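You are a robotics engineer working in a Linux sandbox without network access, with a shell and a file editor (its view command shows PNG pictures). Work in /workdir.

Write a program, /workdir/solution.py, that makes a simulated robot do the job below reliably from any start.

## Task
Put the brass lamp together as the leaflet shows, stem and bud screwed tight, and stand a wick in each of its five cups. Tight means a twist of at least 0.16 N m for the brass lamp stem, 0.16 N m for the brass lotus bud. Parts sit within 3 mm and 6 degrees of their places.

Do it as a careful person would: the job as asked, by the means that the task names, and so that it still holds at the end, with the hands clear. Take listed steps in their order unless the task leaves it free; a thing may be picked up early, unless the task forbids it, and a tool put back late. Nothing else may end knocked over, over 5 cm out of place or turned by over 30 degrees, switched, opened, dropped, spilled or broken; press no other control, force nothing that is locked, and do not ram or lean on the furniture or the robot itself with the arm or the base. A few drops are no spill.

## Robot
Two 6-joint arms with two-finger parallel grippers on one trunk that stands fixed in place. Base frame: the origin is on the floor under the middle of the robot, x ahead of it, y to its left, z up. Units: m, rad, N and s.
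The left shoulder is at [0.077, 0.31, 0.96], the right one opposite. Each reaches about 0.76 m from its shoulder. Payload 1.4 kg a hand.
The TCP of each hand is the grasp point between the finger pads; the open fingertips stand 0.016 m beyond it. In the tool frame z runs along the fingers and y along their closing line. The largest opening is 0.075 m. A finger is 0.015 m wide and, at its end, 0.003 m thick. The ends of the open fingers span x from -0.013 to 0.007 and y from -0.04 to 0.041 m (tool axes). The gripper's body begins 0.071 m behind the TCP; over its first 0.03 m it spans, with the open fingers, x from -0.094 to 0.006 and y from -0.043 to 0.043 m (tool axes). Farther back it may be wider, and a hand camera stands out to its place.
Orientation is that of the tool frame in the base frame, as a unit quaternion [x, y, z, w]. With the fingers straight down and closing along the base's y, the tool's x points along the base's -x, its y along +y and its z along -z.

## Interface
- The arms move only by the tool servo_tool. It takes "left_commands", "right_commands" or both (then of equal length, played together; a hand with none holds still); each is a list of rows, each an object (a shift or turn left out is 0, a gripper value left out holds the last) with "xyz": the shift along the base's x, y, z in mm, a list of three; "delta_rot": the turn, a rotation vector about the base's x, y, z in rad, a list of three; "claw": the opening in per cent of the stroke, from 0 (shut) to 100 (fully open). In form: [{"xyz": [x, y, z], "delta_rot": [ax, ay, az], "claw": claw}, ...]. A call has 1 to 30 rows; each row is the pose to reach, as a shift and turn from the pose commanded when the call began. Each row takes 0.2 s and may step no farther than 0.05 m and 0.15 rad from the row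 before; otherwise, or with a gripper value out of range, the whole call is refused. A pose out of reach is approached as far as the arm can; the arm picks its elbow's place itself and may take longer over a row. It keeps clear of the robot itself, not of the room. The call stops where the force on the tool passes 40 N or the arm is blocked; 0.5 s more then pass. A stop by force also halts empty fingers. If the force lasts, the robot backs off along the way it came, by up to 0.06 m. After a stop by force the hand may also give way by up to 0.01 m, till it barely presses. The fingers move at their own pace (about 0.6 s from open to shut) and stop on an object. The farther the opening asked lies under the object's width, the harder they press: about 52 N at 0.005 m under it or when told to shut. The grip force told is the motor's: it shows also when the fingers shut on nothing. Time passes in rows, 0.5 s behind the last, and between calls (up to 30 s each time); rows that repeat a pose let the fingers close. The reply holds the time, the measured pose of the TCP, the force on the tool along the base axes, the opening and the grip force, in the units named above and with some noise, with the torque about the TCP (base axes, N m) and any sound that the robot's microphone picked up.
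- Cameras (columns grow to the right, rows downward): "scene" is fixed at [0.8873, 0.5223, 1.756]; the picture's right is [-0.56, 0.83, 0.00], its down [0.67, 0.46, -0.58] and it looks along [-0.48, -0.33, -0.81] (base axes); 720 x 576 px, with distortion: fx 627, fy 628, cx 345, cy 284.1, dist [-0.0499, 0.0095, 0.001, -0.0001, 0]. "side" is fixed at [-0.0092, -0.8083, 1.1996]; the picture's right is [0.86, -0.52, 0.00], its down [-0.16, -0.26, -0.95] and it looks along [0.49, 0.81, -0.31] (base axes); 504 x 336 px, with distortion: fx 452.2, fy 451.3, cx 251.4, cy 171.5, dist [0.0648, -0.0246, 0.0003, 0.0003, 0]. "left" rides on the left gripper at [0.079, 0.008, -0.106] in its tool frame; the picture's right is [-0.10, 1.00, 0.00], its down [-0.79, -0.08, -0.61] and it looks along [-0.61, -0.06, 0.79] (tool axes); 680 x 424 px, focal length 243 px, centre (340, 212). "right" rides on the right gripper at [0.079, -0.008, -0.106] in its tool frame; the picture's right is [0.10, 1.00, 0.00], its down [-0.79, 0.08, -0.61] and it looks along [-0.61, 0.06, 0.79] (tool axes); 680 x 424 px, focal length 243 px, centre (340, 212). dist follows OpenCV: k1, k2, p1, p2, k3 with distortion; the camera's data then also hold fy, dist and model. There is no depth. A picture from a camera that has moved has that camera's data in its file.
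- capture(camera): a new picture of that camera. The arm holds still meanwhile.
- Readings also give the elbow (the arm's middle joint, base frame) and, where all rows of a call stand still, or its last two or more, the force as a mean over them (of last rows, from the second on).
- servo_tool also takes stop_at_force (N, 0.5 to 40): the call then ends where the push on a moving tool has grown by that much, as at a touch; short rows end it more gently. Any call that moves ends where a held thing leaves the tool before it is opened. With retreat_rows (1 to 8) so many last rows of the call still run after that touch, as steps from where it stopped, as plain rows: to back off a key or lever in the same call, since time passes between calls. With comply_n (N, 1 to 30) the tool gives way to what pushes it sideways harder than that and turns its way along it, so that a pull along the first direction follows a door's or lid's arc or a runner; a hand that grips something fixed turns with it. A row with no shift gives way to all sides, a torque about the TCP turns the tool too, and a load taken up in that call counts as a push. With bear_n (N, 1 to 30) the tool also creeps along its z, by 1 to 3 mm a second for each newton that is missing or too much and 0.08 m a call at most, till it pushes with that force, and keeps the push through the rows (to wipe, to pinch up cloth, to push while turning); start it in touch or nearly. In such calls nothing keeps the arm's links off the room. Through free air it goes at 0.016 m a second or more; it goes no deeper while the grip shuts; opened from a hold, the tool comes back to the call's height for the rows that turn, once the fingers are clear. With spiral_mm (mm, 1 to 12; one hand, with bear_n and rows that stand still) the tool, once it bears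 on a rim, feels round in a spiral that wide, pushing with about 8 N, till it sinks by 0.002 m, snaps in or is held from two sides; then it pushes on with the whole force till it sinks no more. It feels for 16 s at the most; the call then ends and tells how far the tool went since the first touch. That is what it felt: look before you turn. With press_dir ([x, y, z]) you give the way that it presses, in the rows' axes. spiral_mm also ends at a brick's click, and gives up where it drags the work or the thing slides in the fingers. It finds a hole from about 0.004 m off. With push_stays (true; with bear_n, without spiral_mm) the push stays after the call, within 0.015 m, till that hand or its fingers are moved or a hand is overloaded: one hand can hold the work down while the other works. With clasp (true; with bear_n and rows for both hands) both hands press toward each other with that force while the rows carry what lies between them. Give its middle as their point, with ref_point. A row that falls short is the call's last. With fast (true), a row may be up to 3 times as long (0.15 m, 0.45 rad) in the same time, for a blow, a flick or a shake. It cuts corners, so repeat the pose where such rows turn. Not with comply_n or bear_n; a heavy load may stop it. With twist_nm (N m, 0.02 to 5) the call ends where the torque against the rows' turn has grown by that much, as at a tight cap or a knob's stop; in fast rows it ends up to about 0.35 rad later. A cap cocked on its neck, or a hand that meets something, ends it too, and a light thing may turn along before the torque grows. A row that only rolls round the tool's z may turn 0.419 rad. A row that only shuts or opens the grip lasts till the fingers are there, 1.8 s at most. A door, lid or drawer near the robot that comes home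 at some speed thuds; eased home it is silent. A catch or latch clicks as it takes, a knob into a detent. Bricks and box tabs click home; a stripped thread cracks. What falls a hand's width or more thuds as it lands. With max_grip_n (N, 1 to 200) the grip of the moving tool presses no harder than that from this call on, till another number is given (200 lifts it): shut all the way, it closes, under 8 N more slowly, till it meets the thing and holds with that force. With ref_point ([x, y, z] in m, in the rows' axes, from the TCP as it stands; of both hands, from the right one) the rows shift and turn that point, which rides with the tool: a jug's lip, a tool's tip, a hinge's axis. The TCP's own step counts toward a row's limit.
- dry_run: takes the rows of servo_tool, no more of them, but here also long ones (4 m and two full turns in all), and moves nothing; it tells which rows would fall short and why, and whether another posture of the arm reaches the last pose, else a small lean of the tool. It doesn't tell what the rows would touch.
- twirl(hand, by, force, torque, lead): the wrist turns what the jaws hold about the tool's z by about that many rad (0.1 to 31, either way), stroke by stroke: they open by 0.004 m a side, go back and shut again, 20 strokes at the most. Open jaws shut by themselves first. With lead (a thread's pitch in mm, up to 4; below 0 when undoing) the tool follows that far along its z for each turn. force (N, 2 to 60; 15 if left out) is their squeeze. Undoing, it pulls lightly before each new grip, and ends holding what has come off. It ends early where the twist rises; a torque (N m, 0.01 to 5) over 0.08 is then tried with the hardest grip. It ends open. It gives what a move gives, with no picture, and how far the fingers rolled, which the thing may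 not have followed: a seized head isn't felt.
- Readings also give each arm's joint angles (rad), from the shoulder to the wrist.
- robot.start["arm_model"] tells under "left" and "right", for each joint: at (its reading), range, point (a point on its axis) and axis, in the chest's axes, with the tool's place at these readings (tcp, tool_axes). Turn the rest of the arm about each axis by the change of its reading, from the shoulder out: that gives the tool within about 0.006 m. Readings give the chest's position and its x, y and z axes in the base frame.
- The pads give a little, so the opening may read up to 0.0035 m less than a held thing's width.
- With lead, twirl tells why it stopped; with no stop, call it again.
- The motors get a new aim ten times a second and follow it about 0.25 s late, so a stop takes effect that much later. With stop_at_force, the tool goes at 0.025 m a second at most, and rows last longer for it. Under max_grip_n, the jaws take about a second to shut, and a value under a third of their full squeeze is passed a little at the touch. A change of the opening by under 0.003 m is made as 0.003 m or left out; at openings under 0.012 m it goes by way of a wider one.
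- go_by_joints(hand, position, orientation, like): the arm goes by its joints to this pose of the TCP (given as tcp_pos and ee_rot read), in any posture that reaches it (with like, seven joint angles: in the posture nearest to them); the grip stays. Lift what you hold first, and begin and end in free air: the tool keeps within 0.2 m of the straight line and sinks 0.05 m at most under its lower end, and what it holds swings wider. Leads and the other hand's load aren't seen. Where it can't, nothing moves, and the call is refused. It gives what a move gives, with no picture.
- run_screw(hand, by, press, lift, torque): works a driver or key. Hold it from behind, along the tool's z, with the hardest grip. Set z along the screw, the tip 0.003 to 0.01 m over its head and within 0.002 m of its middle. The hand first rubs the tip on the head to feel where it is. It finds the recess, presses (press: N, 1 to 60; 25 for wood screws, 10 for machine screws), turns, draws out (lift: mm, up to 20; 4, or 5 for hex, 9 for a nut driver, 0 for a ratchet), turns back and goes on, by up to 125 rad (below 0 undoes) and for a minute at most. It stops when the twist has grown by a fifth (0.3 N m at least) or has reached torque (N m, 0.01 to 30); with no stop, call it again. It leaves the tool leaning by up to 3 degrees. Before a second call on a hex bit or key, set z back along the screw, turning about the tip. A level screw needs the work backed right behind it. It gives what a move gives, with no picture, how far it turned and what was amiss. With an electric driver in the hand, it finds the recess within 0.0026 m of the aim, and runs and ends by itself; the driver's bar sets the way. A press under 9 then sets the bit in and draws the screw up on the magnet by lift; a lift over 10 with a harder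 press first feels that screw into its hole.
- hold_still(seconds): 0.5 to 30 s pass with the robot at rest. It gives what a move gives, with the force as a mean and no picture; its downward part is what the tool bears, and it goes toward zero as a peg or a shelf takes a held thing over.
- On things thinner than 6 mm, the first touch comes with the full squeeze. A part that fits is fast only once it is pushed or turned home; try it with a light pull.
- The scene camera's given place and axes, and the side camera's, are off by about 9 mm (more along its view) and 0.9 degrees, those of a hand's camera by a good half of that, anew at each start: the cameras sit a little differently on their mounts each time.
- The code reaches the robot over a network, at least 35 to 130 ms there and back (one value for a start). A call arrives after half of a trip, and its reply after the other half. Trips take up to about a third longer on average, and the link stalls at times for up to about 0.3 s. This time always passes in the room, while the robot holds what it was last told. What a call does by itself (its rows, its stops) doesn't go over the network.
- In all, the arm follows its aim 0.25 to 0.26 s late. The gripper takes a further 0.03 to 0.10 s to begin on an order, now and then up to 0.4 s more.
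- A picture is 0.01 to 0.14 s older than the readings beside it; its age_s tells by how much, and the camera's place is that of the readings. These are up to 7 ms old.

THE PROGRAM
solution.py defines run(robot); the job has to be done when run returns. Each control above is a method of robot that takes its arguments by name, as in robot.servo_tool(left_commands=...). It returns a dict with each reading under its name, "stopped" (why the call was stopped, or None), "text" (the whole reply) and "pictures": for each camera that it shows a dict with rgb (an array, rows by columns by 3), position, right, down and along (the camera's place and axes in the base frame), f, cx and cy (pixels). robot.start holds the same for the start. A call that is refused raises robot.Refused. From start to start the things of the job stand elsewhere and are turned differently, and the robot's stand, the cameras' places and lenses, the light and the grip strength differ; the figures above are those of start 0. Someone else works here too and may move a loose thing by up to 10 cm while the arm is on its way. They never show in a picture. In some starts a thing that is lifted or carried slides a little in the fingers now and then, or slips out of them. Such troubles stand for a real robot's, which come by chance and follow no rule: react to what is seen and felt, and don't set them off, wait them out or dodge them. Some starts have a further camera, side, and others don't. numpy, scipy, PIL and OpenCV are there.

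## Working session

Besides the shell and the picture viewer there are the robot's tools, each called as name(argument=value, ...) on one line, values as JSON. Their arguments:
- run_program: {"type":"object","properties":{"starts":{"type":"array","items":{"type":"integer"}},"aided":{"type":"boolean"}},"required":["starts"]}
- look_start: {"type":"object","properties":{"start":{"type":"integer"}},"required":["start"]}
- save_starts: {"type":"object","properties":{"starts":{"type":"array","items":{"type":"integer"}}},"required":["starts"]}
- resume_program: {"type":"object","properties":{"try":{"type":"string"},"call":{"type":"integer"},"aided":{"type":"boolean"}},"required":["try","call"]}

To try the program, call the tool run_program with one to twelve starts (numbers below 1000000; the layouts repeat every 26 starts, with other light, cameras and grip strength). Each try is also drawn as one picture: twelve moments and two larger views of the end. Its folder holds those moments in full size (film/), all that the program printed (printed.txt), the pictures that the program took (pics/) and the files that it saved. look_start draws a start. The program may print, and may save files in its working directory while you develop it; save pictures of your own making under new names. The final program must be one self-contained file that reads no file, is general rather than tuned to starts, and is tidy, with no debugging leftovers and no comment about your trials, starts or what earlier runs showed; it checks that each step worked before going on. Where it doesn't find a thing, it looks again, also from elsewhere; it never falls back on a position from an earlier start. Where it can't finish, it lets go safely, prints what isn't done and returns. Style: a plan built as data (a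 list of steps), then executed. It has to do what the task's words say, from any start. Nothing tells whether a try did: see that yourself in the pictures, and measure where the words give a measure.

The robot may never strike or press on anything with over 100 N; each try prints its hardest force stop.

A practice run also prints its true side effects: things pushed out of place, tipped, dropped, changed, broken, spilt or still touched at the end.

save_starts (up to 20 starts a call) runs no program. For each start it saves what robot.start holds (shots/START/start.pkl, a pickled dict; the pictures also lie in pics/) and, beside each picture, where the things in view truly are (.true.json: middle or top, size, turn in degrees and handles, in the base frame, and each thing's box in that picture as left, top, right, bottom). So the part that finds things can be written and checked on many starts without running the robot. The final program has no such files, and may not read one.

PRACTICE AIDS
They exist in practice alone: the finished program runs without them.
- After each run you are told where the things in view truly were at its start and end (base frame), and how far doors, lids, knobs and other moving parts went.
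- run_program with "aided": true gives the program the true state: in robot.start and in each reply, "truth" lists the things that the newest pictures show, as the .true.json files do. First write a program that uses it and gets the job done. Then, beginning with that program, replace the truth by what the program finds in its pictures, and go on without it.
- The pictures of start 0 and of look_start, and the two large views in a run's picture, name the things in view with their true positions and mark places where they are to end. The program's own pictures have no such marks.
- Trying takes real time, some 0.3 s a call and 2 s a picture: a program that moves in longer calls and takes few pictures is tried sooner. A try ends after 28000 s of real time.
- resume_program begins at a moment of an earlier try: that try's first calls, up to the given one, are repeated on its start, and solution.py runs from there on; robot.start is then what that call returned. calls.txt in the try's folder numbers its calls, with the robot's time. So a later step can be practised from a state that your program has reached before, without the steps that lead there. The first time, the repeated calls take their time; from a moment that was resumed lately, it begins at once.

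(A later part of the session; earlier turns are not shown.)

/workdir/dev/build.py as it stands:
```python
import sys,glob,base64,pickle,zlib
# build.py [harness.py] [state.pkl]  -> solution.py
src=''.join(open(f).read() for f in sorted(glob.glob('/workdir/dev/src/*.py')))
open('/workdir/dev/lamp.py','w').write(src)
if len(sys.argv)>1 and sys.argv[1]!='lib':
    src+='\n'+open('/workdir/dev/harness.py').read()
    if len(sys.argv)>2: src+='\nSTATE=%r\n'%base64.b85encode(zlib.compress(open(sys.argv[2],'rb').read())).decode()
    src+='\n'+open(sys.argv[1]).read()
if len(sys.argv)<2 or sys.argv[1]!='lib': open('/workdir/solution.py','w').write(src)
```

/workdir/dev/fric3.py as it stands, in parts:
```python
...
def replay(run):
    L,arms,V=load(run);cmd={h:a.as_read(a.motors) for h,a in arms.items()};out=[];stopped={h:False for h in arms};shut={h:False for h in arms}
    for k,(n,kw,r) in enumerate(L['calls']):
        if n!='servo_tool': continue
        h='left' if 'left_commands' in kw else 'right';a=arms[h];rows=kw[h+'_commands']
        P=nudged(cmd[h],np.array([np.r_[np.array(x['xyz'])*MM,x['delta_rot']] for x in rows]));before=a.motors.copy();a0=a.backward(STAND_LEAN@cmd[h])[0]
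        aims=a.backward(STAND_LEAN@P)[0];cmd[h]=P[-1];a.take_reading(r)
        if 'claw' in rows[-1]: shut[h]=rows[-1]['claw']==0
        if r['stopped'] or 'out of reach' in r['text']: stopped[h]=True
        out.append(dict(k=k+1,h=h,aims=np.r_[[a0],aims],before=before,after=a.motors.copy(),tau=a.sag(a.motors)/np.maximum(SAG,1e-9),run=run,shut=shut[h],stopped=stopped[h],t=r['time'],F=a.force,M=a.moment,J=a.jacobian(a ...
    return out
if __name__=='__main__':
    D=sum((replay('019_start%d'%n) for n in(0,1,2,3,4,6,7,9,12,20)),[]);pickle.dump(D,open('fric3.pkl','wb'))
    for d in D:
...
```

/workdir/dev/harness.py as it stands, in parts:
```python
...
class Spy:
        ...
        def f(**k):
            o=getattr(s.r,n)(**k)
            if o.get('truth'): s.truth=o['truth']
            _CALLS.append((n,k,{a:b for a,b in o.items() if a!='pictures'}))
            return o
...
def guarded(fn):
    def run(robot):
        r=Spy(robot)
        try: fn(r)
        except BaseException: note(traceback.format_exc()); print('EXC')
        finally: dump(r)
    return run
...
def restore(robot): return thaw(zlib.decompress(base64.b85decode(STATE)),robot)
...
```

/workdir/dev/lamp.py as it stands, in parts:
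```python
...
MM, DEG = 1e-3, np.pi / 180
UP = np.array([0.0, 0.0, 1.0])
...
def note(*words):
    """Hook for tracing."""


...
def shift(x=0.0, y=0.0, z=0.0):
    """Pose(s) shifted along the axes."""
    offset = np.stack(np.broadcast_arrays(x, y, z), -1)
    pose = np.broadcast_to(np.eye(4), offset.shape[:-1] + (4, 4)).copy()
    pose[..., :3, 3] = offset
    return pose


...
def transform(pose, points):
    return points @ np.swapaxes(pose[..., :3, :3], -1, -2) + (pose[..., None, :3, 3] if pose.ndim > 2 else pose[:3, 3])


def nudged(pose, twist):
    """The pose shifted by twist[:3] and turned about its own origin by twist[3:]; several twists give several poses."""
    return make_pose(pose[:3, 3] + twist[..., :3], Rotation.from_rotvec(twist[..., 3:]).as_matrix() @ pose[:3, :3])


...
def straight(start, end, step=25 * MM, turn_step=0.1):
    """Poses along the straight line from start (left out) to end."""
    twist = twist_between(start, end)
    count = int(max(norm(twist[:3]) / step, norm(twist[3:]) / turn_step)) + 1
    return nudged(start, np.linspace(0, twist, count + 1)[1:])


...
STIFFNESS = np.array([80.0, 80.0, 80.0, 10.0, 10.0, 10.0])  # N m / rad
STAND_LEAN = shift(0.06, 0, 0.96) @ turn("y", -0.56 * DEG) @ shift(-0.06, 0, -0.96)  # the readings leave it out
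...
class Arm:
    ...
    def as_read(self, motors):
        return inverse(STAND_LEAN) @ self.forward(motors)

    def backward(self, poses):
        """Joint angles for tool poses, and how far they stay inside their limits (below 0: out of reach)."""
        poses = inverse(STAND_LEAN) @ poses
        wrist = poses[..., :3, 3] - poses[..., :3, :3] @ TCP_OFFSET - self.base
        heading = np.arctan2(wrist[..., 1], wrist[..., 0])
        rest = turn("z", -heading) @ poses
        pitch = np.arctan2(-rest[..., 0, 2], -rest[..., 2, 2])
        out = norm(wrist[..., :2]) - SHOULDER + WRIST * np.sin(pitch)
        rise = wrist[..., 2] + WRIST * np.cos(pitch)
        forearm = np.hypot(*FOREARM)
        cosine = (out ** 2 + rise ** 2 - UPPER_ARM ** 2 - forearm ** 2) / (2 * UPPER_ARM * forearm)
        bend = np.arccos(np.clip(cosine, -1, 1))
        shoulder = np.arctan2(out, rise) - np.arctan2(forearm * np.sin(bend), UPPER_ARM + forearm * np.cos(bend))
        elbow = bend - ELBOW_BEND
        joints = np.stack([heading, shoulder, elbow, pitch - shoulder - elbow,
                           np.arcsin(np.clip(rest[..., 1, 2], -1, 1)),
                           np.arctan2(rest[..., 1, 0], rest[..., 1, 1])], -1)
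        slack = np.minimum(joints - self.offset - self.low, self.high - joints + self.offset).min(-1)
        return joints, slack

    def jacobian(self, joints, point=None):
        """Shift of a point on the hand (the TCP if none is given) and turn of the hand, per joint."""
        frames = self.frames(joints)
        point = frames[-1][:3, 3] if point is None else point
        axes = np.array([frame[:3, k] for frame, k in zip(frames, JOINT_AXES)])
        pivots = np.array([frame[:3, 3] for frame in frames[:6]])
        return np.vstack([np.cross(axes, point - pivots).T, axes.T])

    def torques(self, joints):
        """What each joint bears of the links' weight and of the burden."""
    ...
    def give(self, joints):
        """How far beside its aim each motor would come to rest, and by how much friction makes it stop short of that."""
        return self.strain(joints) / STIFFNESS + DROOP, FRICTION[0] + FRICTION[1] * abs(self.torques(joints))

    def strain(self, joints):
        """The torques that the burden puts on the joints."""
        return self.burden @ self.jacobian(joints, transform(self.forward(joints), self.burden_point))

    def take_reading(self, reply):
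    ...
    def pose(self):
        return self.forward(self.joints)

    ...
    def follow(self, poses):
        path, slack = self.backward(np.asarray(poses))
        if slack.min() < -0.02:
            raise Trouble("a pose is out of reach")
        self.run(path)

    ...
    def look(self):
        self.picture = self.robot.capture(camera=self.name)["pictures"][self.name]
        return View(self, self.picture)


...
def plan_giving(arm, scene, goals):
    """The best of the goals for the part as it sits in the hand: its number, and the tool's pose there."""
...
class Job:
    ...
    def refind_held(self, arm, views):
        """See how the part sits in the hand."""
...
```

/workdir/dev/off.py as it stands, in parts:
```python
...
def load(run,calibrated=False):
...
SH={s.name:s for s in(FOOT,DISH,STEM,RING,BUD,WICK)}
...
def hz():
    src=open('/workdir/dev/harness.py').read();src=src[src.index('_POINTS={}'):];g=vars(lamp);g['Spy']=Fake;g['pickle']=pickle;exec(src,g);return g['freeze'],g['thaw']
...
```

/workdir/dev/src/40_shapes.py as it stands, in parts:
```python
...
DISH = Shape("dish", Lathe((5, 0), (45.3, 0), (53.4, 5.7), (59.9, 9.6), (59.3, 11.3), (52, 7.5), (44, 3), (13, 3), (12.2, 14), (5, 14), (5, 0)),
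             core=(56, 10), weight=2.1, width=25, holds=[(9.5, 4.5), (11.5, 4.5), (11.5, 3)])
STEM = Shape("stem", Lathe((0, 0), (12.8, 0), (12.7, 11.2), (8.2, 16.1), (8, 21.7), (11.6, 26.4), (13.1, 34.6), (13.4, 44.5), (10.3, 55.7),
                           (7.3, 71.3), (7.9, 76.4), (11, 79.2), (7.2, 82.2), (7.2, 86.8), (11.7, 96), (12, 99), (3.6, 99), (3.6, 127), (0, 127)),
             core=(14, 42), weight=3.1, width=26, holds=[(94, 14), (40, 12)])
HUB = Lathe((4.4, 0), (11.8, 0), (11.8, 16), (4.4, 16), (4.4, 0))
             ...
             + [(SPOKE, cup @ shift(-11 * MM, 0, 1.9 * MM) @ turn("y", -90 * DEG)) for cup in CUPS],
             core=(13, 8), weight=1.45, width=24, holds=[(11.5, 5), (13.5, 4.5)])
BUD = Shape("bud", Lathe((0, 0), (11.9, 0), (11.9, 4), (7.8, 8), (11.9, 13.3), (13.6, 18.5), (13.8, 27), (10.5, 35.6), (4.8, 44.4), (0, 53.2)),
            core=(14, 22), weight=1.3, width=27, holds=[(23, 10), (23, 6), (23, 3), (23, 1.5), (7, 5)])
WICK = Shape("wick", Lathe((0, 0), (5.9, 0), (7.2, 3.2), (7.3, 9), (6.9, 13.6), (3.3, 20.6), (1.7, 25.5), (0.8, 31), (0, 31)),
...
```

```bash
cd /workdir; cut -c1-220 runs/020_start9/out.txt | sed 's/  */ /g' | head -80; head -3 runs/020_start9/calls.txt; wc -l runs/020_start9/calls.txt; ls runs/020_start9
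```

```text
[0] move right [ 0.5219 -0.3665 0.865 ] 3
[2] move right [ 0.5442 -0.2667 0.8669] 3
[4] refind stem [-5.3 -0.8 -0.2 -4. 1.2 7.1] tilt 0 match 0.82 colour 0.86 [0, 1]
[4] route stem right 0.2 [[ 0.6964 -0.1228 -0.7071]
 [-0.0014 0.0002 0.0954]] 
[4] move right [ 0.516 -0.3301 0.8954] 3
[6] refind stem [ 1.1 0.2 -0. 2.1 1.8 -1. ] tilt 0 match 0.68 colour 0.86 [0, 1, 2]
[6] spot stem [ 0.5522 -0.3355 0.7715] 0.20 0.67 0 0.86
[6] spot stem [ 0.4672 -0.2155 0.814 ] 0.17 0.27 0 0.25
[6] spot stem [ 0.4668 -0.2326 0.8165] 0.14 0.30 0 0.24
[6] spot stem [ 0.4447 -0.2755 0.779 ] 0.14 0.31 40 0.24
[6] spot stem [ 0.5297 -0.228 0.7765] 0.13 0.40 39 0.22
[6] spot stem [ 0.4643 -0.2701 0.8215] 0.12 0.36 91 0.19
[6] spot stem [ 0.4643 -0.2451 0.819 ] 0.12 0.37 92 0.16
[7] approach [ 0.2 0.6 -1.2 0.1 2.2 4.1]
[8] approach [-0.7 0.5 0.1 1.6 -0.6 -1.3]
[9] gripped stem 23.2 [ 1.6 -0.5 0.1 -1.7 -2.9 1.3]
[11] move right [0.3944 0.0232 0.8896] 3
[13] move right [0.4963 0.0238 0.9266] 3
[15] lamp [-1.3 -0.8 -1.2 -3.2 -0.9 0.3] match 0.67 [3, 4]
[15] held stem [-0.2 -0.4 0.2 -5.3 6. -3.1] match 0.89 w 23.2 [3, 4]
[15] move right [0.499 0.0749 0.9338] 2
[17] lamp [ 0.2 -0.4 0. -1.9 -0.3 -2.7] match 0.69 [3, 4, 5]
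[17] held stem [ 0.1 0.1 0. -2.3 2.6 0. ] match 0.93 w 23.2 [5]
[17] stud [-0.4 -0.3 0.7 10.7 -1.8 8.7] 0.60
[17] checkpoint thread
[20] peck 0 [ 0. -0.] [2.1 2. 2.8] [2.1 2.3 0.2] [ 4.5 4.1 -0.5] [1.7 1.2 0.2] [([0.5, 0.096, 0.784], 0), ([0.502, 0.1, 0.882], 0)]
[22] peck 1 [-2. -2.1] [-0.1 0.1 0.4] [1.6 1.6 1.1] [ 0.4 0.4 -2.2] [([0.5, 0.096, 0.784], 0), ([0.5, 0.097, 0.883], 0)]
[25] peck 2 [1.4 1.8] [3.5 4. 2.9] [ 3.4 3.4 -0.6] [ 4.6 4.4 -1. ] [ 0.3 0. -0.2] [([0.5, 0.096, 0.784], 0), ([0.502, 0.099, 0.881], 1)]
[29] peck 3 [0.5 1. ] [3.3 3.7 5.3] [3.4 3.7 0.4] [ 2.7 2.6 -2.8] [ 2.7 1.9 -7.3] [ 0.9 0.6 -1.1] [([0.5, 0.096, 0.784], 0), ([0.501, 0.097, 0.874], 2)]
[32] peck 4 [0.2 1.9] [3.1 4.3 5.7] [2.3 3.6 0.4] [ 3.6 4.7 -1. ] [-0.1 -0.4 -1.5] [([0.5, 0.096, 0.784], 0), ([0.502, 0.099, 0.881], 2)]
[35] peck 5 [ 1.4 -2.2] [ 3.3 -0.5 3.1] [3.8 0.1 0.1] [ 4.3 0.4 -1.2] [ 0.8 1.1 -0.4] [([0.5, 0.096, 0.784], 0), ([0.501, 0.096, 0.881], 2)]
[38] peck 6 [ 1.6 -2.1] [4.2 0.3 4.6] [4.2 0.7 0.6] [ 4.2 0.9 -1.7] [-0.2 0.9 -1.2] [([0.5, 0.096, 0.784], 0), ([0.501, 0.097, 0.88], 2)]
[41] peck 7 [ 1. -1.4] [4.2 1.1 4.1] [ 3.3 0.3 -0.1] [ 5.6 2.3 -0.9] [ 0.9 0.9 -1.7] [([0.5, 0.096, 0.784], 0), ([0.502, 0.098, 0.881], 2)]
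[45] peck 8 [1.6 0.2] [3.8 2.1 3.9] [ 2.5 1. -0.4] [ 4.3 2.6 -2.4] [ 4.5 2.7 -5. ] [-1.3 -1.5 -2.4] [([0.5, 0.096, 0.784], 0), ([0.502, 0.098, 0.877], 2)]
[49] peck 9 [-0.9 -0.3] [1.5 2. 0.2] [ 3.5 3.3 -0.3] [ 3.4 3.2 -3.1] [ 3.8 3.5 -4.5] [-0.4 0.4 -1.3] [([0.5, 0.096, 0.784], 0), ([0.501, 0.097, 0.877], 2)]
[51] peck 10 [-2.1 -1.7] [0.9 1.2 5. ] [1.9 2. 1.9] [ 0.5 0.8 -1.8] [([0.5, 0.096, 0.784], 0), ([0.5, 0.096, 0.884], 2)]
[53] peck 11 [0.8 0.6] [3.6 3.5 4.5] [3.4 3.2 1.5] [ 0.2 -0.4 -1.5] [([0.5, 0.096, 0.784], 0), ([0.501, 0.098, 0.884], 2)]
[55] held stem [ -1.1 -1. -0. -42.5 44.3 -0.1] match 0.87 w 23.2 [6]
[58] peck 12 [ 0.5 -0.5] [2.7 1.3 3.3] [3.1 1.4 0.7] [ 3. 1.6 -0.8] [-0.4 -1.3 -1.4] [([0.5, 0.096, 0.784], 0), ([0.5, 0.097, 0.881], 2)]
[61] peck 13 [2.2 2.1] [4.2 4.2 4.4] [ 5. 4.7 -0.5] [ 7.4 6.8 -0.9] [ 1.8 0.5 -0.4] [([0.5, 0.096, 0.784], 0), ([0.504, 0.1, 0.881], 3)]
[64] peck 14 [0.8 0.7] [3.9 3.8 0.2] [ 4.8 4.4 -0.2] [ 6.1 5.5 -1.5] [ 1.4 1.4 -0.3] [([0.5, 0.096, 0.784], 0), ([0.502, 0.098, 0.88], 4)]
[67] peck 15 [ 0.8 -0.5] [3.5 1.9 4.2] [4.6 2.7 0.3] [ 5.5 3.7 -0.8] [ 0.7 -0.4 -1.2] [([0.5, 0.096, 0.784], 0), ([0.501, 0.098, 0.882], 4)]
[69] peck 16 [-1.6 1. ] [0.7 2.8 3.9] [1.9 3.9 1.8] [ 0.3 0.6 -1.6] [([0.5, 0.096, 0.784], 0), ([0.499, 0.096, 0.884], 4)]
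[71] peck 17 [ 0.1 -0.8] [3.4 1.2 5.3] [2.9 1.4 1.1] [ 1.4 0.3 -2. ] [([0.5, 0.096, 0.784], 0), ([0.499, 0.096, 0.883], 4)]
[74] peck 18 [-0.1 1.7] [3.1 4.3 4.7] [2.1 3.7 0.9] [ 2.9 4.2 -0.7] [ 0.1 -0.8 -1.9] [([0.5, 0.096, 0.784], 0), ([0.5, 0.097, 0.882], 4)]
[77] peck 19 [ 1.9 -0.6] [4.5 1.3 4.2] [4.4 0.8 0.6] [ 4.6 1.9 -0.6] [ 1. 0.4 -1.2] [([0.5, 0.096, 0.784], 0), ([0.5, 0.097, 0.882], 4)]
[79] peck 20 [ 0.3 -0.8] [2.6 1.4 2.8] [2.9 1.6 1.9] [ 0.4 -0.2 -1.3] [([0.5, 0.096, 0.784], 0), ([0.499, 0.096, 0.884], 4)]
[82] peck 21 [ 0.4 -0.7] [2.5 1.3 4.7] [2.8 1.5 0. ] [ 6. 4.2 -0.9] [-0.3 0.5 -2. ] [([0.5, 0.096, 0.784], 0), ([0.501, 0.098, 0.881], 3)]
[84] peck 22 [-0.5 1.7] [1.9 4.1 3.8] [3.2 4.4 1.2] [ 0.5 0.4 -2.1] [([0.5, 0.096, 0.784], 0), ([0.501, 0.097, 0.883], 4)]
[87] peck 23 [-1.2 0.5] [1.4 2. 4.2] [1. 1.7 0.1] [ 2.8 3.3 -0.3] [ 2. 1.2 -0.6] [([0.5, 0.096, 0.784], 0), ([0.5, 0.096, 0.882], 4)]
[89] held stem [ -1.8 -1.6 -0.3 -69.9 74.1 -0.3] match 0.85 w 23.2 [7]
[92] peck 24 [-1.8 1.5] [0.7 3.1 4.5] [0.4 3.5 0.2] [ 3.3 5.6 -1. ] [-2.5 -2. -1.8] [([0.5, 0.096, 0.784], 0), ([0.501, 0.097, 0.882], 4)]
[94] peck 25 [ 1.3 -1.1] [4.2 1.3 5.7] [4.2 1.5 1.8] [-1. -0.1 -1.9] [([0.5, 0.096, 0.784], 0), ([0.5, 0.096, 0.884], 4)]
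[97] peck 26 [ 1.7 -1.9] [4.5 0.4 4.5] [4.3 0.2 0.8] [ 7.4 2.8 -1. ] [-2.7 -2. -2. ] [([0.5, 0.096, 0.784], 0), ([0.503, 0.097, 0.882], 4)]
[99] peck 27 [-0.7 -1.5] [2. 0.8 5.3] [1.5 0.4 1. ] [ 1. 0.3 -1.8] [([0.5, 0.096, 0.784], 0), ([0.499, 0.094, 0.883], 5)]
[102] peck 28 [-0.2 1.3] [2.5 4.2 4.3] [2.6 3.1 0.3] [ 2.7 4. -0.3] [-0.4 0. -1.3] [([0.5, 0.096, 0.784], 0), ([0.501, 0.096, 0.882], 5)]
[104] peck 29 [-1.2 -2. ] [1.6 0.3 4. ] [2.7 1.2 1.3] [ 0.5 1.3 -0.5] [([0.5, 0.096, 0.784], 0), ([0.499, 0.094, 0.884], 4)]
[106] peck 30 [-0.4 -1.3] [2.4 1.1 5.8] [2.3 0.9 1.5] [ 0.3 0.1 -2.5] [([0.5, 0.096, 0.784], 0), ([0.499, 0.094, 0.883], 5)]
[108] peck 31 [-1.8 0.4] [0.7 3.1 4.9] [0.6 1.9 1. ] [-1.3 -0.1 -1.6] [([0.5, 0.096, 0.784], 0), ([0.499, 0.094, 0.883], 5)]
[111] peck 32 [-0.9 0.8] [2.2 3.6 5.2] [2.9 4.2 0.3] [ 3. 3.5 -0.6] [-1.4 -1.5 -1.4] [([0.5, 0.096, 0.784], 0), ([0.501, 0.095, 0.882], 4)]
[113] peck 33 [-1.3 1.9] [2. 3.9 5.5] [1.1 3.5 1.1] [ 0.6 0.2 -1.5] [([0.5, 0.096, 0.784], 0), ([0.499, 0.096, 0.884], 5)]
[116] peck 34 [-0.6 -1.7] [2.4 1.1 5.4] [2.8 0.7 0.5] [ 2.7 1. -0.2] [ 1. 1. -1.1] [([0.5, 0.096, 0.784], 0), ([0.499, 0.095, 0.882], 5)]
[118] peck 35 [0.6 1.9] [4.3 5.7 5.5] [4.9 5.5 2. ] [ 1.1 0.9 -1.6] [([0.5, 0.096, 0.784], 0), ([0.502, 0.098, 0.884], 5)]
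[120] held stem [ -1.4 -1.2 -0.2 -79.6 83.1 -0.3] match 0.80 w 23.2 [8]
[123] peck 36 [-0.3 2. ] [2.9 4.3 4.6] [1.6 3.4 0.6] [ 4.1 5.5 -0.3] [ 0.7 0.2 -0.3] [([0.5, 0.096, 0.784], 0), ([0.501, 0.097, 0.882], 4)]
[125] peck 37 [-0. -0.3] [2.5 1.9 3.9] [2.3 1.7 1.7] [ 0.5 1.1 -1.1] [([0.5, 0.096, 0.784], 0), ([0.499, 0.095, 0.884], 5)]
[127] peck 38 [0.5 2.2] [3.6 4.7 4.9] [2.5 3.9 1.8] [-0.6 -0.9 -2.8] [([0.5, 0.096, 0.784], 0), ([0.5, 0.097, 0.884], 5)]
[129] peck 39 [ 2. -0.2] [3.9 1.2 1.1] [4.8 1.9 1.1] [-0.8 0.2 -2.2] [([0.5, 0.096, 0.784], 0), ([0.501, 0.096, 0.883], 5)]
[132] peck 40 [ 1.1 -0. ] [2.9 1.5 0.9] [4.9 3.2 0.6] [ 4.6 2.9 -0.7] [-0.1 0.1 -0.6] [([0.5, 0.096, 0.784], 0), ([0.501, 0.097, 0.882], 5)]
[134] peck 41 [0.1 1.3] [3.7 4.9 5.4] [3.8 4.4 2.3] [-1.5 -2.1 -2.3] [([0.5, 0.096, 0.784], 0), ([0.501, 0.097, 0.885], 5)]
[136] peck 42 [-0.4 1. ] [2.5 3.3 4.6] [2.5 3.2 1.1] [-0.5 -1.3 -1.1] [([0.5, 0.096, 0.784], 0), ([0.5, 0.096, 0.883], 5)]
[139] peck 43 [0.9 1.9] [3.8 4.4 3.9] [4.4 5. 0. ] [5.9 6.2 0.1] [ 0.5 0.1 -0.1] [([0.5, 0.096, 0.784], 0), ([0.503, 0.098, 0.883], 4)]
[142] peck 44 [-1.7 1. ] [0.7 3.4 3.1] [1.7 3.6 0.6] [ 1.4 3.5 -0.6] [-0.5 -0.5 -1.4] [([0.5, 0.096, 0.784], 0), ([0.499, 0.096, 0.882], 5)]
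[144] peck 45 [1.9 2.1] [5.3 4.8 4.5] [6.6 6.2 4.2] [ 1. 0.4 -0.9] [([0.5, 0.096, 0.784], 0), ([0.503, 0.099, 0.887], 4)]
[147] peck 46 [-2.1 1.6] [1.2 3.2 2.3] [-0.5 2.9 -0.3] [ 0.9 3.6 -0.5] [-0.8 -1.4 -1.8] [([0.5, 0.096, 0.784], 0), ([0.499, 0.095, 0.882], 5)]
[150] peck 47 [2.1 2. ] [5.5 5.2 4.5] [ 4.2 3.7 -0. ] [ 4.2 3.7 -0.6] [-1.9 -1. -1.1] [([0.5, 0.096, 0.784], 0), ([0.501, 0.097, 0.882], 5)]
[152] held stem [ -2. -1.8 0. -77.8 82. -0.3] match 0.83 w 23.2 [9]
[152] Traceback (most recent call last):
 File "solution.py", line 1783, in run
1 1.6 s servo_tool
2 3.6 s servo_tool
3 3.6 s capture
219 runs/020_start9/calls.txt
calls.txt
film
film.png
log.pkl
out.txt
pecks.pkl
pics
printed.txt
solution.py
state_thread_17.pkl
```

```bash
cd /workdir/dev && export OMP_NUM_THREADS=1 OPENBLAS_NUM_THREADS=1 && cat > fric6.py <<'E'
from off import *
run=sys.argv[1];L=pickle.load(open(f'../runs/{run}/log.pkl','rb'));f=glob.glob(f'../runs/{run}/state_thread_*.pkl')[0];k0=int(f.split('_')[-1][:-4])
seated,depth,job=hz()[1](open(f,'rb').read(),None);a=[a for a in job.arms if a.held][0];cmd=a.as_read(a.aim)
print('give',[(x*1e3).round(1) for x in a.give(a.motors)],a.torques(a.motors));print((a.jacobian(a.joints,(a.pose@a.held.pose)[:3,3])[:3]).round(3))
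for k,(n,kw,r) in enumerate(L['calls'][k0:k0+int(sys.argv[2])]):
    if n!='servo_tool': continue
    rows=kw[a.name+'_commands'];P=nudged(cmd,np.array([np.r_[np.array(x['xyz'])*MM,x['delta_rot']] for x in rows]));cmd=P[-1];aims=a.backward(STAND_LEAN@P)[0];m=a.motors.copy();a.take_reading(r)
    print(k+k0+1,len(rows),'moved',((a.motors-m)*1e3).round(1),'aim-motor',((aims[-1]+a.give(a.motors)[0]-a.motors)*1e3).round(1),'F',a.force)
E
python3 fric6.py 020_start9 45
```

```text
give [array([ 0.2, 24.2, 18.8, 50.5, -0.6, -0.9]), array([ 4.9, 17.2, 11.2, 12.4,  5.9,  6.5])] [ 0.094 13.213  7.72   1.904 -0.006 -0.01 ]
[[-0.375 -0.09  -0.247 -0.223 -0.151 -0.072]
 [ 0.438 -0.081 -0.214 -0.192  0.177  0.086]
 [-0.004 -0.557 -0.392 -0.142 -0.001 -0.   ]]
18 15 moved [ -1.7   9.6  56.4 -74.1   2.1  -2. ] aim-motor [ 0.4 17.4 13.3 -0.  -1.4  0. ] F [ 0.7  0.  -1.8]
19 4 moved [-0.   5.2  1.8 -4.9  0.   2. ] aim-motor [ 0.3 14.8 19.3 -5.6 -1.3 -2. ] F [-0.2  1.  -1.8]
20 4 moved [  0.1  -1.   10.9 -23.    0.1  -2. ] aim-motor [ 0.2 18.6 16.1  7.9 -1.4  0. ] F [1.7 1.2 0.2]
21 17 moved [ -0.7 -12.8  13.2  13.   -0.2  -1. ] aim-motor [ 0.4 13.8  7.8  6.5 -0.6  0.5] F [ 0.   0.2 -1. ]
22 4 moved [ -0.6  -0.3   1.2 -10.    0.1   1. ] aim-motor [ 0.3 16.8 14.4  6.7 -0.8 -1.4] F [ 0.4  0.4 -2.2]
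23 16 moved [ -1.4  19.7 -45.2  33.3   0.2   0. ] aim-motor [ 2.7 16.  15.7 -2.1 -2.2  0.7] F [-2.4 -1.7 -2.3]
24 4 moved [  1.1   0.7  11.6 -12.6  -2.3  -0.1] aim-motor [-0.8 17.8 12.   0.1  0.2  0.8] F [ 1.3  1.  -0.7]
25 4 moved [ -0.2   0.6   3.9 -10.3  -0.1  -0. ] aim-motor [ 0.5 19.9 15.8  0.5 -0.2  0.8] F [ 0.3  0.  -0.2]
26 17 moved [  0.1  -7.  -14.5  25.6   0.    2. ] aim-motor [ 0.2 16.5 23.3 -8.2 -0.3 -1.5] F [ 0.4  0.8 -1.9]
27 4 moved [  0.6   2.9  15.9 -20.2   0.2   0. ] aim-motor [-0.4 16.2 15.3  1.8 -0.5 -1.3] F [ 0.   0.3 -1.2]
28 4 moved [ 0.7  0.9  8.1 -6.  -2.1 -2. ] aim-motor [-0.4 17.9 14.8 -2.7  1.9  0.8] F [-1.1 -0.8 -1.9]
29 4 moved [ 0.3  7.7  4.  -6.6 -1.9  0. ] aim-motor [ 0.  13.  18.2 -6.7  2.8  0.1] F [ 0.9  0.6 -1.1]
30 19 moved [  0.5 -11.3 -31.3  35.4   2.1   2. ] aim-motor [ 1.5 17.9 23.9 -9.5 -0.7 -0.8] F [ 0.   1.1 -1. ]
31 4 moved [ -0.4   4.3  13.7 -14.   -0.1  -0. ] aim-motor [ 0.7 16.1 18.1 -6.2  0.1 -0.1] F [ 1.3  0.6 -1.7]
32 4 moved [  0.5   0.3   7.8 -15.4   0.1   0. ] aim-motor [-0.1 18.6 17.9 -0.6 -0.1 -0.1] F [-0.1 -0.4 -1.5]
33 17 moved [ -4.5 -11.7  -0.7  18.6   1.6  -3.1] aim-motor [-3.2 17.6 15.5 -4.   4.3 -2.6] F [ 0.4 -1.1 -2.9]
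34 4 moved [  0.3   3.5   9.  -14.5   0.1   0. ] aim-motor [-1.1 16.7 14.3  0.2  3.4 -2.6] F [ 1.1  0.5 -2.1]
35 4 moved [-0.3  0.2  5.3 -8.8 -0.1 -0. ] aim-motor [-0.8 19.2 16.6 -1.1  3.5 -2.6] F [ 0.8  1.1 -0.4]
36 17 moved [ -0.6  -3.1 -19.6  24.8   2.4  -1.9] aim-motor [-0.3 17.9 19.2 -4.7  1.1 -0.7] F [ 1.   0.3 -1.3]
37 4 moved [  0.4   1.9  14.  -18.   -0.4   1.9] aim-motor [-0.7 18.5 13.   3.   1.5 -2.6] F [ 0.2  0.1 -1.3]
38 4 moved [ 0.2  2.7  5.  -7.6  0.1  0. ] aim-motor [-0.9 18.6 15.7  0.3  1.4 -2.6] F [-0.2  0.9 -1.2]
39 17 moved [  0.5  -5.4 -13.9  18.6   1.1  -2. ] aim-motor [ 0.3 18.6 14.4  2.5 -1.   0.6] F [ 0.3  0.1 -0.8]
40 4 moved [-0.   6.   4.4 -3.4  0.  -0. ] aim-motor [ 0.3 15.2 17.8 -5.   0.1  0.2] F [-2.6 -1.9 -1.8]
41 4 moved [  0.1   1.    8.3 -21.1  -1.    0. ] aim-motor [ 0.3 16.9 17.2  6.5  1.2  0.2] F [ 0.9  0.9 -1.7]
42 17 moved [  1.1   0.8 -26.9  36.3  -0.3   1.9] aim-motor [ 0.9 17.  18.1 -5.5 -0.8 -0.6] F [ 0.9  0.4 -1.2]
43 4 moved [ 0.5  2.1  9.6 -6.5  0.1  0. ] aim-motor [-0.2 17.5 16.2 -9.7 -0.5 -0.2] F [-1.4 -1.  -1.3]
44 4 moved [  0.3   3.2   8.3 -19.3   0.1   0. ] aim-motor [ 0.  17.  15.7 -0.2 -0.5 -0.2] F [ 1.4  0.1 -1.4]
45 4 moved [-1.7  4.   3.6 -6.8  0.1  0. ] aim-motor [ 1.9 15.8 19.5 -3.7 -0.5 -0.2] F [-1.3 -1.5 -2.4]
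46 18 moved [  2.6 -13.4   0.1  15.8  -0.1   1. ] aim-motor [ 0.1 11.7 12.2  5.  -2.1  0.5] F [ 1.2  0.3 -1.3]
47 4 moved [  0.    0.4   6.5 -15.9  -2.    0. ] aim-motor [ 0.3 14.  13.5 11.1  0.5  0.3] F [ 0.7  1.1 -1.4]
48 4 moved [ -0.1   0.5  12.7 -13.6  -0.   -0. ] aim-motor [ 0.5 16.1  8.4 14.5 -0.3  0.3] F [ 1.4  2.  -2.6]
49 4 moved [-0.7  0.   5.8 -9.1  0.1  0. ] aim-motor [ 1.1 19.  10.  13.6 -0.4  0.3] F [-0.4  0.4 -1.3]
50 18 moved [  0.3 -11.3 -25.9  48.    0.1   0. ] aim-motor [-0.4 14.7 25.4 -9.2 -0.  -0. ] F [ 0.5  0.6 -2. ]
51 4 moved [  0.5   0.9  15.2 -23.   -0.1  -0. ] aim-motor [-0.6 16.5 17.9  3.9  0.2  0. ] F [ 0.5  0.8 -1.8]
52 16 moved [ -0.4  12.8 -35.3  27.8   0.2   0. ] aim-motor [ 0.  16.4 19.9 -3.7 -0.  -0.2] F [ 0.5  0.3 -0.7]
53 4 moved [-0.2  1.2  8.4 -9.6 -0.1 -0. ] aim-motor [-0.1 17.7 19.4 -4.5  0.2 -0.1] F [ 0.2 -0.4 -1.5]
54 8 moved [ -1.5 -17.4 -57.2  66.8   0.2   0. ] aim-motor [  0.8 -13.8 -10.2  19.9   0.3  -0.5] F [ 0.  -0.2 -4.5]
56 17 moved [ -0.1   9.3  63.3 -63.8  -0.   -0. ] aim-motor [-1.6 19.3 12.   0.2  1.3 -1.2] F [-0.8 -1.1 -2. ]
57 4 moved [ 0.7  5.5  2.  -6.1 -0.4 -1.1] aim-motor [-0.4 16.4 17.8 -4.1  0.8  0.1] F [ 0.3 -0.1 -1.3]
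58 4 moved [-0.7  1.4  2.1 -3.6  2.4  0.1] aim-motor [  1.   17.7  23.3 -10.9  -1.7  -0. ] F [-0.4 -1.3 -1.4]
59 17 moved [  1.4   6.1 -31.   24.2  -0.1   1. ] aim-motor [ 0.7 18.9 17.7 -5.8 -1.5  0.3] F [-0.1  0.  -0.3]
60 4 moved [  0.8   7.8   8.1 -16.   -0.1  -0. ] aim-motor [-0.5 13.6 17.5 -0.2 -1.4  0.3] F [-0.8 -1.4 -1.5]
61 4 moved [  0.4  -0.1   8.9 -21.4   0.1   0. ] aim-motor [-0.1 16.5 16.4 11.7 -1.6  0.3] F [ 1.8  0.5 -0.4]
62 17 moved [-0.5 -7.9  2.5 16.9 -0.1 -0. ] aim-motor [ 0.3 10.7 12.3  9.  -1.1 -0. ] F [ 1.   1.4 -0.7]
```

```bash
cd /workdir/dev && export OMP_NUM_THREADS=1 OPENBLAS_NUM_THREADS=1 && cat > fric7.py <<'E'
from off import *
def replay(run):
    L,arms,V=load(run);cmd={h:a.as_read(a.motors) for h,a in arms.items()};out=[];stopped={h:False for h in arms};shut={h:False for h in arms}
    txt=open(f'../runs/{run}/out.txt').read().split('\n');bad={int(l[1:l.index(']')]) for l in txt if l[:1]=='[' and l.split()[1] in('peck','seated','down','turn')}
    for k,(n,kw,r) in enumerate(L['calls']):
        if n!='servo_tool': continue
        h='left' if 'left_commands' in kw else 'right';a=arms[h];rows=kw[h+'_commands']
        P=nudged(cmd[h],np.array([np.r_[np.array(x['xyz'])*MM,x['delta_rot']] for x in rows]));a0=a.backward(STAND_LEAN@cmd[h])[0]
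        aims=a.backward(STAND_LEAN@P)[0];cmd[h]=P[-1];a.take_reading(r)
        if 'claw' in rows[-1]: shut[h]=rows[-1]['claw']==0
        if r['stopped'] or 'out of reach' in r['text']: stopped[h]=True
        if stopped[h] or k+1 in bad: continue
        held=None;a.burden=np.zeros(6);tau=a.torques(a.motors);u=np.zeros(6)
        if shut[h]:
            v=min([v for v in L['views'] if v['hand']==h],key=lambda v:abs(v['call']-k-1.4))
            if not v['held'] or abs(v['call']-k-1)>5: continue
            held=v['held'][0];a.burden=np.r_[-UP,0,0,0];a.burden_point=transform(v['held'][1],SH[held].middle);u=a.strain(a.motors)
        out.append(dict(aims=np.r_[[a0],aims],after=a.motors.copy(),tau=tau,u=u,held=held,run=run,J=a.jacobian(a.motors)))
    return out
D=sum((replay('019_start%d'%n) for n in(0,1,2,3,4,6,7,9,12,20)),[])
R=[];S=[];K=[];VV=[]
for d in D:
    if not 3<len(d['aims'])<31: continue
    q=d['aims'];v=q[-2]-q[-3];s=np.sign(v);ok=[]
    for j in range(6):
        i=len(q)-2
        while i>0 and (q[i,j]-q[i-1,j])*s[j]>0: i-=1
        ok.append(abs(q[-2,j]-q[i,j])>.045 and 1e-3<abs(v[j])<.03)
    R.append(np.where(ok,(q[-1]-d['after'])*1e3,np.nan));S.append(s);K.append(d);VV.append(v)
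R,S,VV=map(np.array,(R,S,VV));T=np.array([d['tau'] for d in K]);U=np.array([d['u'] for d in K]);H=np.array([str(d['held']) for d in K])
for j in (1,2,3,4):
    m=np.isfinite(R[:,j])&((H=='None')|(H=='wick'));X=np.c_[S[:,j],S[:,j]*abs(T[:,j]),np.ones(len(S))];c=np.linalg.lstsq(X[m],R[m,j],rcond=None)[0];print('joint',j+1,m.sum(),c,(R[m,j]-X[m]@c).std())
    for h in('dish','stem','ring','bud'):
        m=np.isfinite(R[:,j])&(H==h);e=(R[:,j]-X@c)[m];Y=np.c_[-U[m,j]/STIFFNESS[j]*1e3,S[m,j]*U[m,j]*np.sign(T[m,j])*SH[h].weight];w=np.linalg.lstsq(Y,e,rcond=None)[0]
        print('    ',h,m.sum(),'up',(S[m,j]>0).sum(),'weight %.2f growth %.2f  res %.1f'%(*w,(e-Y@w).std()))
E
python3 build.py lib; python3 fric7.py
```

```text
joint 2 875 [ 3.162  1.078 -1.649] 4.182835975757282
     dish 45 up 20 weight 1.42 growth 1.53  res 2.8
     stem 31 up 20 weight 2.81 growth 0.40  res 3.1
     ring 23 up 8 weight 0.37 growth 1.51  res 5.1
     bud 7 up 5 weight 1.05 growth 0.51  res 1.5
joint 3 854 [ 0.646  1.571 -2.883] 6.591605304045834
     dish 54 up 34 weight 1.45 growth 2.49  res 5.5
     stem 49 up 27 weight 2.85 growth 0.43  res 5.7
     ring 33 up 23 weight 2.15 growth 9.04  res 8.6
     bud 10 up 6 weight 0.41 growth -6.50  res 4.0
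joint 4 845 [5.258 3.781 1.126] 6.056361605495597
     dish 58 up 20 weight 1.59 growth 1.92  res 5.8
     stem 50 up 18 weight 2.80 growth -0.48  res 7.2
     ring 38 up 16 weight 0.73 growth 11.80  res 6.4
     bud 13 up 3 weight 1.08 growth 3.85  res 2.6
joint 5 645 [ 5.945 10.514  0.15 ] 2.8644954018051396
     dish 26 up 13 weight 1.64 growth -0.53  res 3.2
     stem 23 up 13 weight 2.29 growth 31.11  res 3.0
     ring 15 up 6 weight 1.03 growth -4.41  res 3.0
     bud 6 up 2 weight 1.83 growth 0.02  res 2.1
```

```bash
cd /workdir && sed -i 's/core=(56, 10), weight=2.1/core=(56, 10), weight=1.55/; s/core=(14, 42), weight=3.1/core=(14, 42), weight=2.8/; s/core=(13, 8), weight=1.45/core=(13, 8), weight=1.05/; s/core=(14, 22), weight=1.3/core=(14, 22), weight=1.0/' dev/src/40_shapes.py && cat > dev/x_peck2.py <<'E'
def main(robot):
    seated,depth,job=restore(robot);arm=[a for a in job.arms if a.held][0];arm.burden=np.r_[-2.8*UP,0,0,0]
    rng=np.random.default_rng(0);seat=shift(*(seated@arm.held.pose)[:3,3]);top=seat[:3,3]+depth*UP
    where=lambda:((arm.pose@arm.held.pose)[:3,3]-top)*1e3
    tr=lambda:[(t['centre'],t['tilt']) for t in arm.robot.truth if 'stem' in t['name']]
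    def down(at,h0,h1,step,dwell=1):
        arm.follow([*straight(arm.pose,shift(z=at(h0)[2,3]-arm.pose[2,3])@arm.pose,10*MM),*[at(h0)]*dwell,*straight(at(h0),at(h1),step*MM*1.001)])
    for step,length,dwell in((4,24,1),(4,24,3),(6,24,1),(6,24,3),(8,24,2),(6,36,2)):
        E=[]
        for k in range(6):
            spot=rng.uniform(-1.5,1.5,2)*MM;at=lambda h:shift(*spot,depth+h*MM)@seated
            down(at,7+length,7,step,dwell);E.append(where()-np.r_[spot*1e3,7])
        note('rep',step,length,dwell,np.mean(E,0).round(1),np.std(E,0).round(2))
    bias=np.zeros(3)
    for trial in range(22):
        arm.follow(straight(arm.pose,shift(z=top[2]+.02-(arm.pose@arm.held.pose)[2,3])@arm.pose,8*MM));job.refind_held(arm,[arm.look()])
        seated=plan_giving(arm,job.scene,[seat])[1]
        spot=rng.uniform(-1.6,1.6,2)*MM*(trial>1);at=lambda h:shift(*(spot-bias[:2]),depth+h*MM)@seated
        down(at,30,6,6,2);e=where()-np.r_[spot*1e3,6];bias=bias+e*MM*(1 if trial==0 else .5)
        down(at,22,-2,6,2);r=where();t=tr()
        arm.follow(straight(at(-2),at(-7),2.6*MM))
        note('peck',trial,(spot*1e3).round(1),'e',e.round(1),'r',r.round(1),where().round(1),t,tr())
run=guarded(main)
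E
python3 dev/build.py dev/x_peck2.py runs/020_start9/state_thread_17.pkl
```

```text
(no output)
```

resume_program(try="020_start9", call=84, aided=true)

```text
start 9: the program ran to its end; ended at 452 s after 146 calls; force stops 0; side effects: lamp stem is still touched; picture: runs/021_start9/film.png
truly, at the start (base frame, m): brass lamp foot middle [0.5, 0.096, 0.784], turned 41.0 degrees; brass drip dish middle [0.604, -0.075, 0.771], turned 176.0 degrees; five-cup lamp ring middle [0.505, -0.23, 0.772], turned -90.0 degrees; cotton wick middle [0.361, -0.21, 0.756], turned 76.0 degrees; cotton wick middle [0.379, -0.342, 0.766], turned 88.0 degrees; cotton wick middle [0.625, -0.336, 0.768], turned 74.0 degrees; cotton wick middle [0.507, -0.141, 0.779], turned 110.0 degrees; cotton wick middle [0.461, -0.107, 0.779], turned -143.0 degrees; brass lamp stem middle [0.575, -0.31, 0.827], turned -90.0 degrees; brass lotus bud middle [0.479, -0.027, 0.763], turned 102.0 degrees; sponge middle [0.45, -0.69, 0.766]; lamp parts board middle [0.505, -0.195, 0.762], turned -90.0 degrees
truly, at the end (base frame, m): brass lamp foot middle [0.5, 0.096, 0.784], turned 41.0 degrees; brass drip dish middle [0.5, 0.097, 0.799], turned -154.0 degrees; five-cup lamp ring middle [0.505, -0.23, 0.772], turned -90.0 degrees; cotton wick middle [0.361, -0.21, 0.756], turned 76.0 degrees; cotton wick middle [0.379, -0.342, 0.766], turned 88.0 degrees; cotton wick middle [0.625, -0.336, 0.768], turned 74.0 degrees; cotton wick middle [0.507, -0.141, 0.779], turned 110.0 degrees; cotton wick middle [0.461, -0.107, 0.779], turned -143.0 degrees; brass lamp stem middle [0.501, 0.096, 0.882], turned -36.0 degrees; brass lotus bud middle [0.479, -0.027, 0.763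], turned 102.0 degrees; yellow sari doll middle [0.742, -0.049, 0.841], turned 90.0 degrees; clay dancer figurine middle [0.691, 0.287, 0.823], turned 2.0 degrees; lamp parts board middle [0.505, -0.195, 0.762], turned -90.0 degrees; lamp leaflet middle [0.479, 0.429, 0.883], turned -90.0 degrees; blue-frocked doll rider middle [0.906, 0.009, 0.868], turned to -0.0 degrees (shut -70.0, open 70.0); canopy tassel middle [0.898, -0.056, 1.008], turned to 0.0 degrees (shut -60.0, open 60.0)
truly, parts that move: blue-frocked doll rider turns from -70 (shut) to 70 (open) degrees: -0 at the start, -0 to -0 on the way, -0 at the end; rose-frocked doll rider turns from -70 (shut) to 70 (open) degrees: -0 at the start, -0 to -0 on the way, -0 at the end; swing switch turns from 0 (shut) to 24 (open) degrees: -0 at the start, -0 to -0 on the way, -0 at the end; umbrella switch turns from 0 (shut) to 24 (open) degrees: -0 at the start, -0 to -0 on the way, -0 at the end; carousel switch turns from 0 (shut) to 24 (open) degrees: -0 at the start, -0 to -0 on the way, -0 at the end; lights switch turns from 0 (shut) to 24 (open) degrees: 24 at the start, 24 to 24 on the way, 24 at the end; canopy tassel turns from -60 (shut) to 60 (open) degrees: 0 at the start, 0 to 0 on the way, 0 at the end
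```

```bash
cd /workdir; cut -c1-220 runs/021_start9/out.txt | sed 's/  */ /g' | head -80
```

```text
[6] rep 4 24 1 [ 0.5 0.8 -0.2] [0.3 0.57 0.35]
[12] rep 4 24 3 [0.6 1. 0.3] [0.44 0.63 0.71]
[18] rep 6 24 1 [0.2 0.2 0.1] [0.6 0.47 0.86]
[24] rep 6 24 3 [ 0.5 0.4 -0.3] [0.7 0.71 1.16]
[30] rep 8 24 2 [0.7 0.8 0.4] [0.38 0.55 0.87]
[36] rep 6 36 2 [ 0.7 0.5 -0.1] [0.66 0.5 0.72]
[38] held stem [-0.2 0.1 -0.2 2.6 7.9 -0. ] match 0.93 w 23.2 [0]
[41] peck 0 [-0. 0.] e [-0.1 0.1 -2.2] r [ 2.1 1.8 -0.2] [ 4.4 3.8 -0.6] [([0.501, 0.098, 0.882], 1)] [([0.503, 0.099, 0.882], 1)]
[43] held stem [ -0.6 -0.5 -0.1 -13.5 12.9 -0. ] match 0.91 w 23.2 [1]
[46] peck 1 [-0. -0.] e [ 0.3 -0.1 -0.1] r [ 2.2 1.4 -0.3] [ 4.3 3.8 -0.9] [([0.501, 0.098, 0.882], 1)] [([0.503, 0.099, 0.882], 1)]
[48] held stem [ 0. 0.1 -0.1 -27.3 28.5 -0.1] match 0.88 w 23.2 [2]
[51] peck 2 [0.4 1.6] e [ 0.9 0.5 -0.8] r [ 1. 2.3 -0.4] [ 3.2 3.7 -1.1] [([0.5, 0.098, 0.882], 2)] [([0.502, 0.099, 0.882], 2)]
[53] held stem [ 0.5 0.5 -0.4 -11.6 12.2 0. ] match 0.88 w 23.2 [3]
[56] peck 3 [ 1.4 -0.1] e [0.3 0.1 1.5] r [3.9 2.3 1.8] [5.2 4. 1.7] [([0.501, 0.098, 0.882], 1)] [([0.502, 0.099, 0.882], 1)]
[58] held stem [ -1.2 -1.2 -1.9 -13.8 20.4 0.1] match 0.80 w 23.2 [4]
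[61] peck 4 [ 0.8 -0. ] e [ 0.1 0.3 -0. ] r [2.6 1.9 0.3] [ 4.9 3.9 -0.3] [([0.501, 0.098, 0.882], 2)] [([0.503, 0.1, 0.882], 2)]
[63] held stem [ 0.3 0.4 -0.6 -12.9 13.4 -0. ] match 0.89 w 23.2 [5]
[66] peck 5 [0.1 0.9] e [-0.6 0.1 0.5] r [ 1.3 1.9 -0. ] [ 2.4 2.7 -0.6] [([0.5, 0.097, 0.882], 2)] [([0.501, 0.098, 0.882], 3)]
[68] held stem [ 0.5 0.5 -0.4 -7.2 6.6 -0. ] match 0.93 w 23.2 [6]
[71] peck 6 [-0.3 0.8] e [ 0.8 0.5 -0.6] r [-0.2 0.6 -0.6] [ 2.1 2.6 -1.3] [([0.498, 0.096, 0.882], 3)] [([0.5, 0.097, 0.882], 3)]
[73] held stem [ 0.1 0.1 -0.1 -2.9 3.2 0. ] match 0.94 w 23.2 [7]
[76] peck 7 [0.7 1.4] e [-0.5 -0.7 -0.7] r [ 0.8 1.2 -1.2] [ 3.4 3.4 -0.9] [([0.499, 0.096, 0.882], 3)] [([0.501, 0.098, 0.882], 4)]
[78] held stem [-0. -0. -0. -0.3 0.3 -0. ] match 0.93 w 23.2 [8]
[81] peck 8 [-1.2 0.7] e [-0.4 -0.3 -0.2] r [-1.6 0.4 -1.3] [-0.4 0.9 -1.8] [([0.498, 0.095, 0.881], 2)] [([0.498, 0.095, 0.881], 2)]
[83] held stem [ -1.7 -2. -1.5 -11.9 6. 0. ] match 0.77 w 23.0 [9]
[86] peck 9 [1.4 1.5] e [-0. -1.1 -1. ] r [3.2 3. 1.4] [5.3 4.9 0.9] [([0.503, 0.1, 0.882], 3)] [([0.504, 0.101, 0.882], 3)]
[88] held stem [ 0.1 0.1 -1.4 9.9 -9.1 0. ] match 0.86 w 22.9 [10]
[91] peck 10 [-1.6 1.2] e [-0.7 -0.2 -0. ] r [-0.5 2.4 0.4] [ 0.9 3.6 -0.2] [([0.5, 0.097, 0.882], 1)] [([0.501, 0.098, 0.882], 2)]
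[93] held stem [ 0.5 0.5 -0.7 -9.2 9.4 -0. ] match 0.92 w 22.9 [11]
[96] peck 11 [1.5 1.5] e [ 0.9 0.7 -0.6] r [ 3.2 2.5 -0.3] [ 5.1 4.4 -0.9] [([0.501, 0.098, 0.882], 2)] [([0.503, 0.1, 0.882], 2)]
[98] held stem [ 0.3 0.3 -0.2 -13.4 13.3 -0. ] match 0.93 w 22.9 [12]
[101] peck 12 [-1.1 1.5] e [0.1 0.4 0.2] r [-0.4 1.8 -0.7] [ 3. 4.8 -0.5] [([0.499, 0.096, 0.882], 2)] [([0.501, 0.098, 0.882], 3)]
[103] held stem [-0. -0. -0.1 -3.2 4.2 0. ] match 0.93 w 22.9 [13]
[106] peck 13 [1.2 1. ] e [-0.3 -0.2 0.7] r [2.8 2.5 0.1] [ 4.2 3.7 -0.8] [([0.501, 0.097, 0.882], 3)] [([0.502, 0.099, 0.882], 3)]
[108] held stem [-0.1 -0.1 -0. -3.1 3.4 -0. ] match 0.93 w 22.9 [14]
[111] peck 14 [-0.1 -0.9] e [0.5 0.5 0.3] r [-0.4 -1.5 -1.7] [-0.3 -1.4 -6. ] [([0.498, 0.095, 0.88], 2)] [([0.498, 0.094, 0.876], 2)]
[113] held stem [-0. -0. 0. -0.1 0.2 -0. ] match 0.93 w 22.9 [15]
[116] peck 15 [1. 1.4] e [-0.7 -0.7 1. ] r [ 2.7 2.6 -0.2] [ 2.5 2.4 -1.1] [([0.501, 0.097, 0.882], 3)] [([0.501, 0.097, 0.882], 3)]
[118] held stem [-0. -0. 0. -1.8 1.6 -0. ] match 0.93 w 22.9 [16]
[121] peck 16 [-0.7 0.1] e [-0.8 -1. -0.2] r [ 0.5 1.3 -0.4] [ 1.8 2.5 -1.4] [([0.499, 0.096, 0.882], 3)] [([0.501, 0.097, 0.882], 3)]
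[123] held stem [-0.1 -0.1 -0. 0.4 -0.6 -0. ] match 0.93 w 22.9 [17]
[126] peck 17 [-0.2 1.4] e [0.9 1.4 1. ] r [ 0.1 1.9 -0.4] [ 2.7 4.1 -1.1] [([0.5, 0.096, 0.882], 2)] [([0.502, 0.098, 0.882], 3)]
[128] held stem [-0. -0. -0. -0.7 1.1 0. ] match 0.93 w 22.9 [18]
[131] peck 18 [-1.5 0.7] e [-0. -0.4 -0.4] r [-0.2 1.8 0.2] [ 2.3 3. -0.9] [([0.499, 0.095, 0.883], 3)] [([0.501, 0.097, 0.882], 3)]
[133] held stem [-0.1 -0.1 -0.1 3.1 -2.9 0. ] match 0.93 w 22.9 [19]
[136] peck 19 [ 0.4 -1.5] e [ 0. -0.7 0.4] r [ 0.5 -0.8 -1.3] [ 2.6 0.7 -1.9] [([0.499, 0.095, 0.881], 2)] [([0.5, 0.096, 0.881], 1)]
[138] held stem [ -0.6 -0.5 0.1 -22.4 25.2 -0. ] match 0.92 w 22.9 [20]
[141] peck 20 [ 0.7 -1.5] e [1.9 1.5 1.3] r [ 0.2 -2.1 -1.7] [ 0.4 -1.7 -5.9] [([0.498, 0.094, 0.881], 2)] [([0.498, 0.094, 0.877], 2)]
[143] held stem [-0.2 -0.2 0. 1.7 -2.5 -0. ] match 0.93 w 22.9 [21]
[146] peck 21 [0.8 0. ] e [-0.7 -0. 0.6] r [ 1.4 1. -0.3] [ 1.8 1.3 -1.2] [([0.5, 0.096, 0.882], 3)] [([0.501, 0.096, 0.882], 3)]
```

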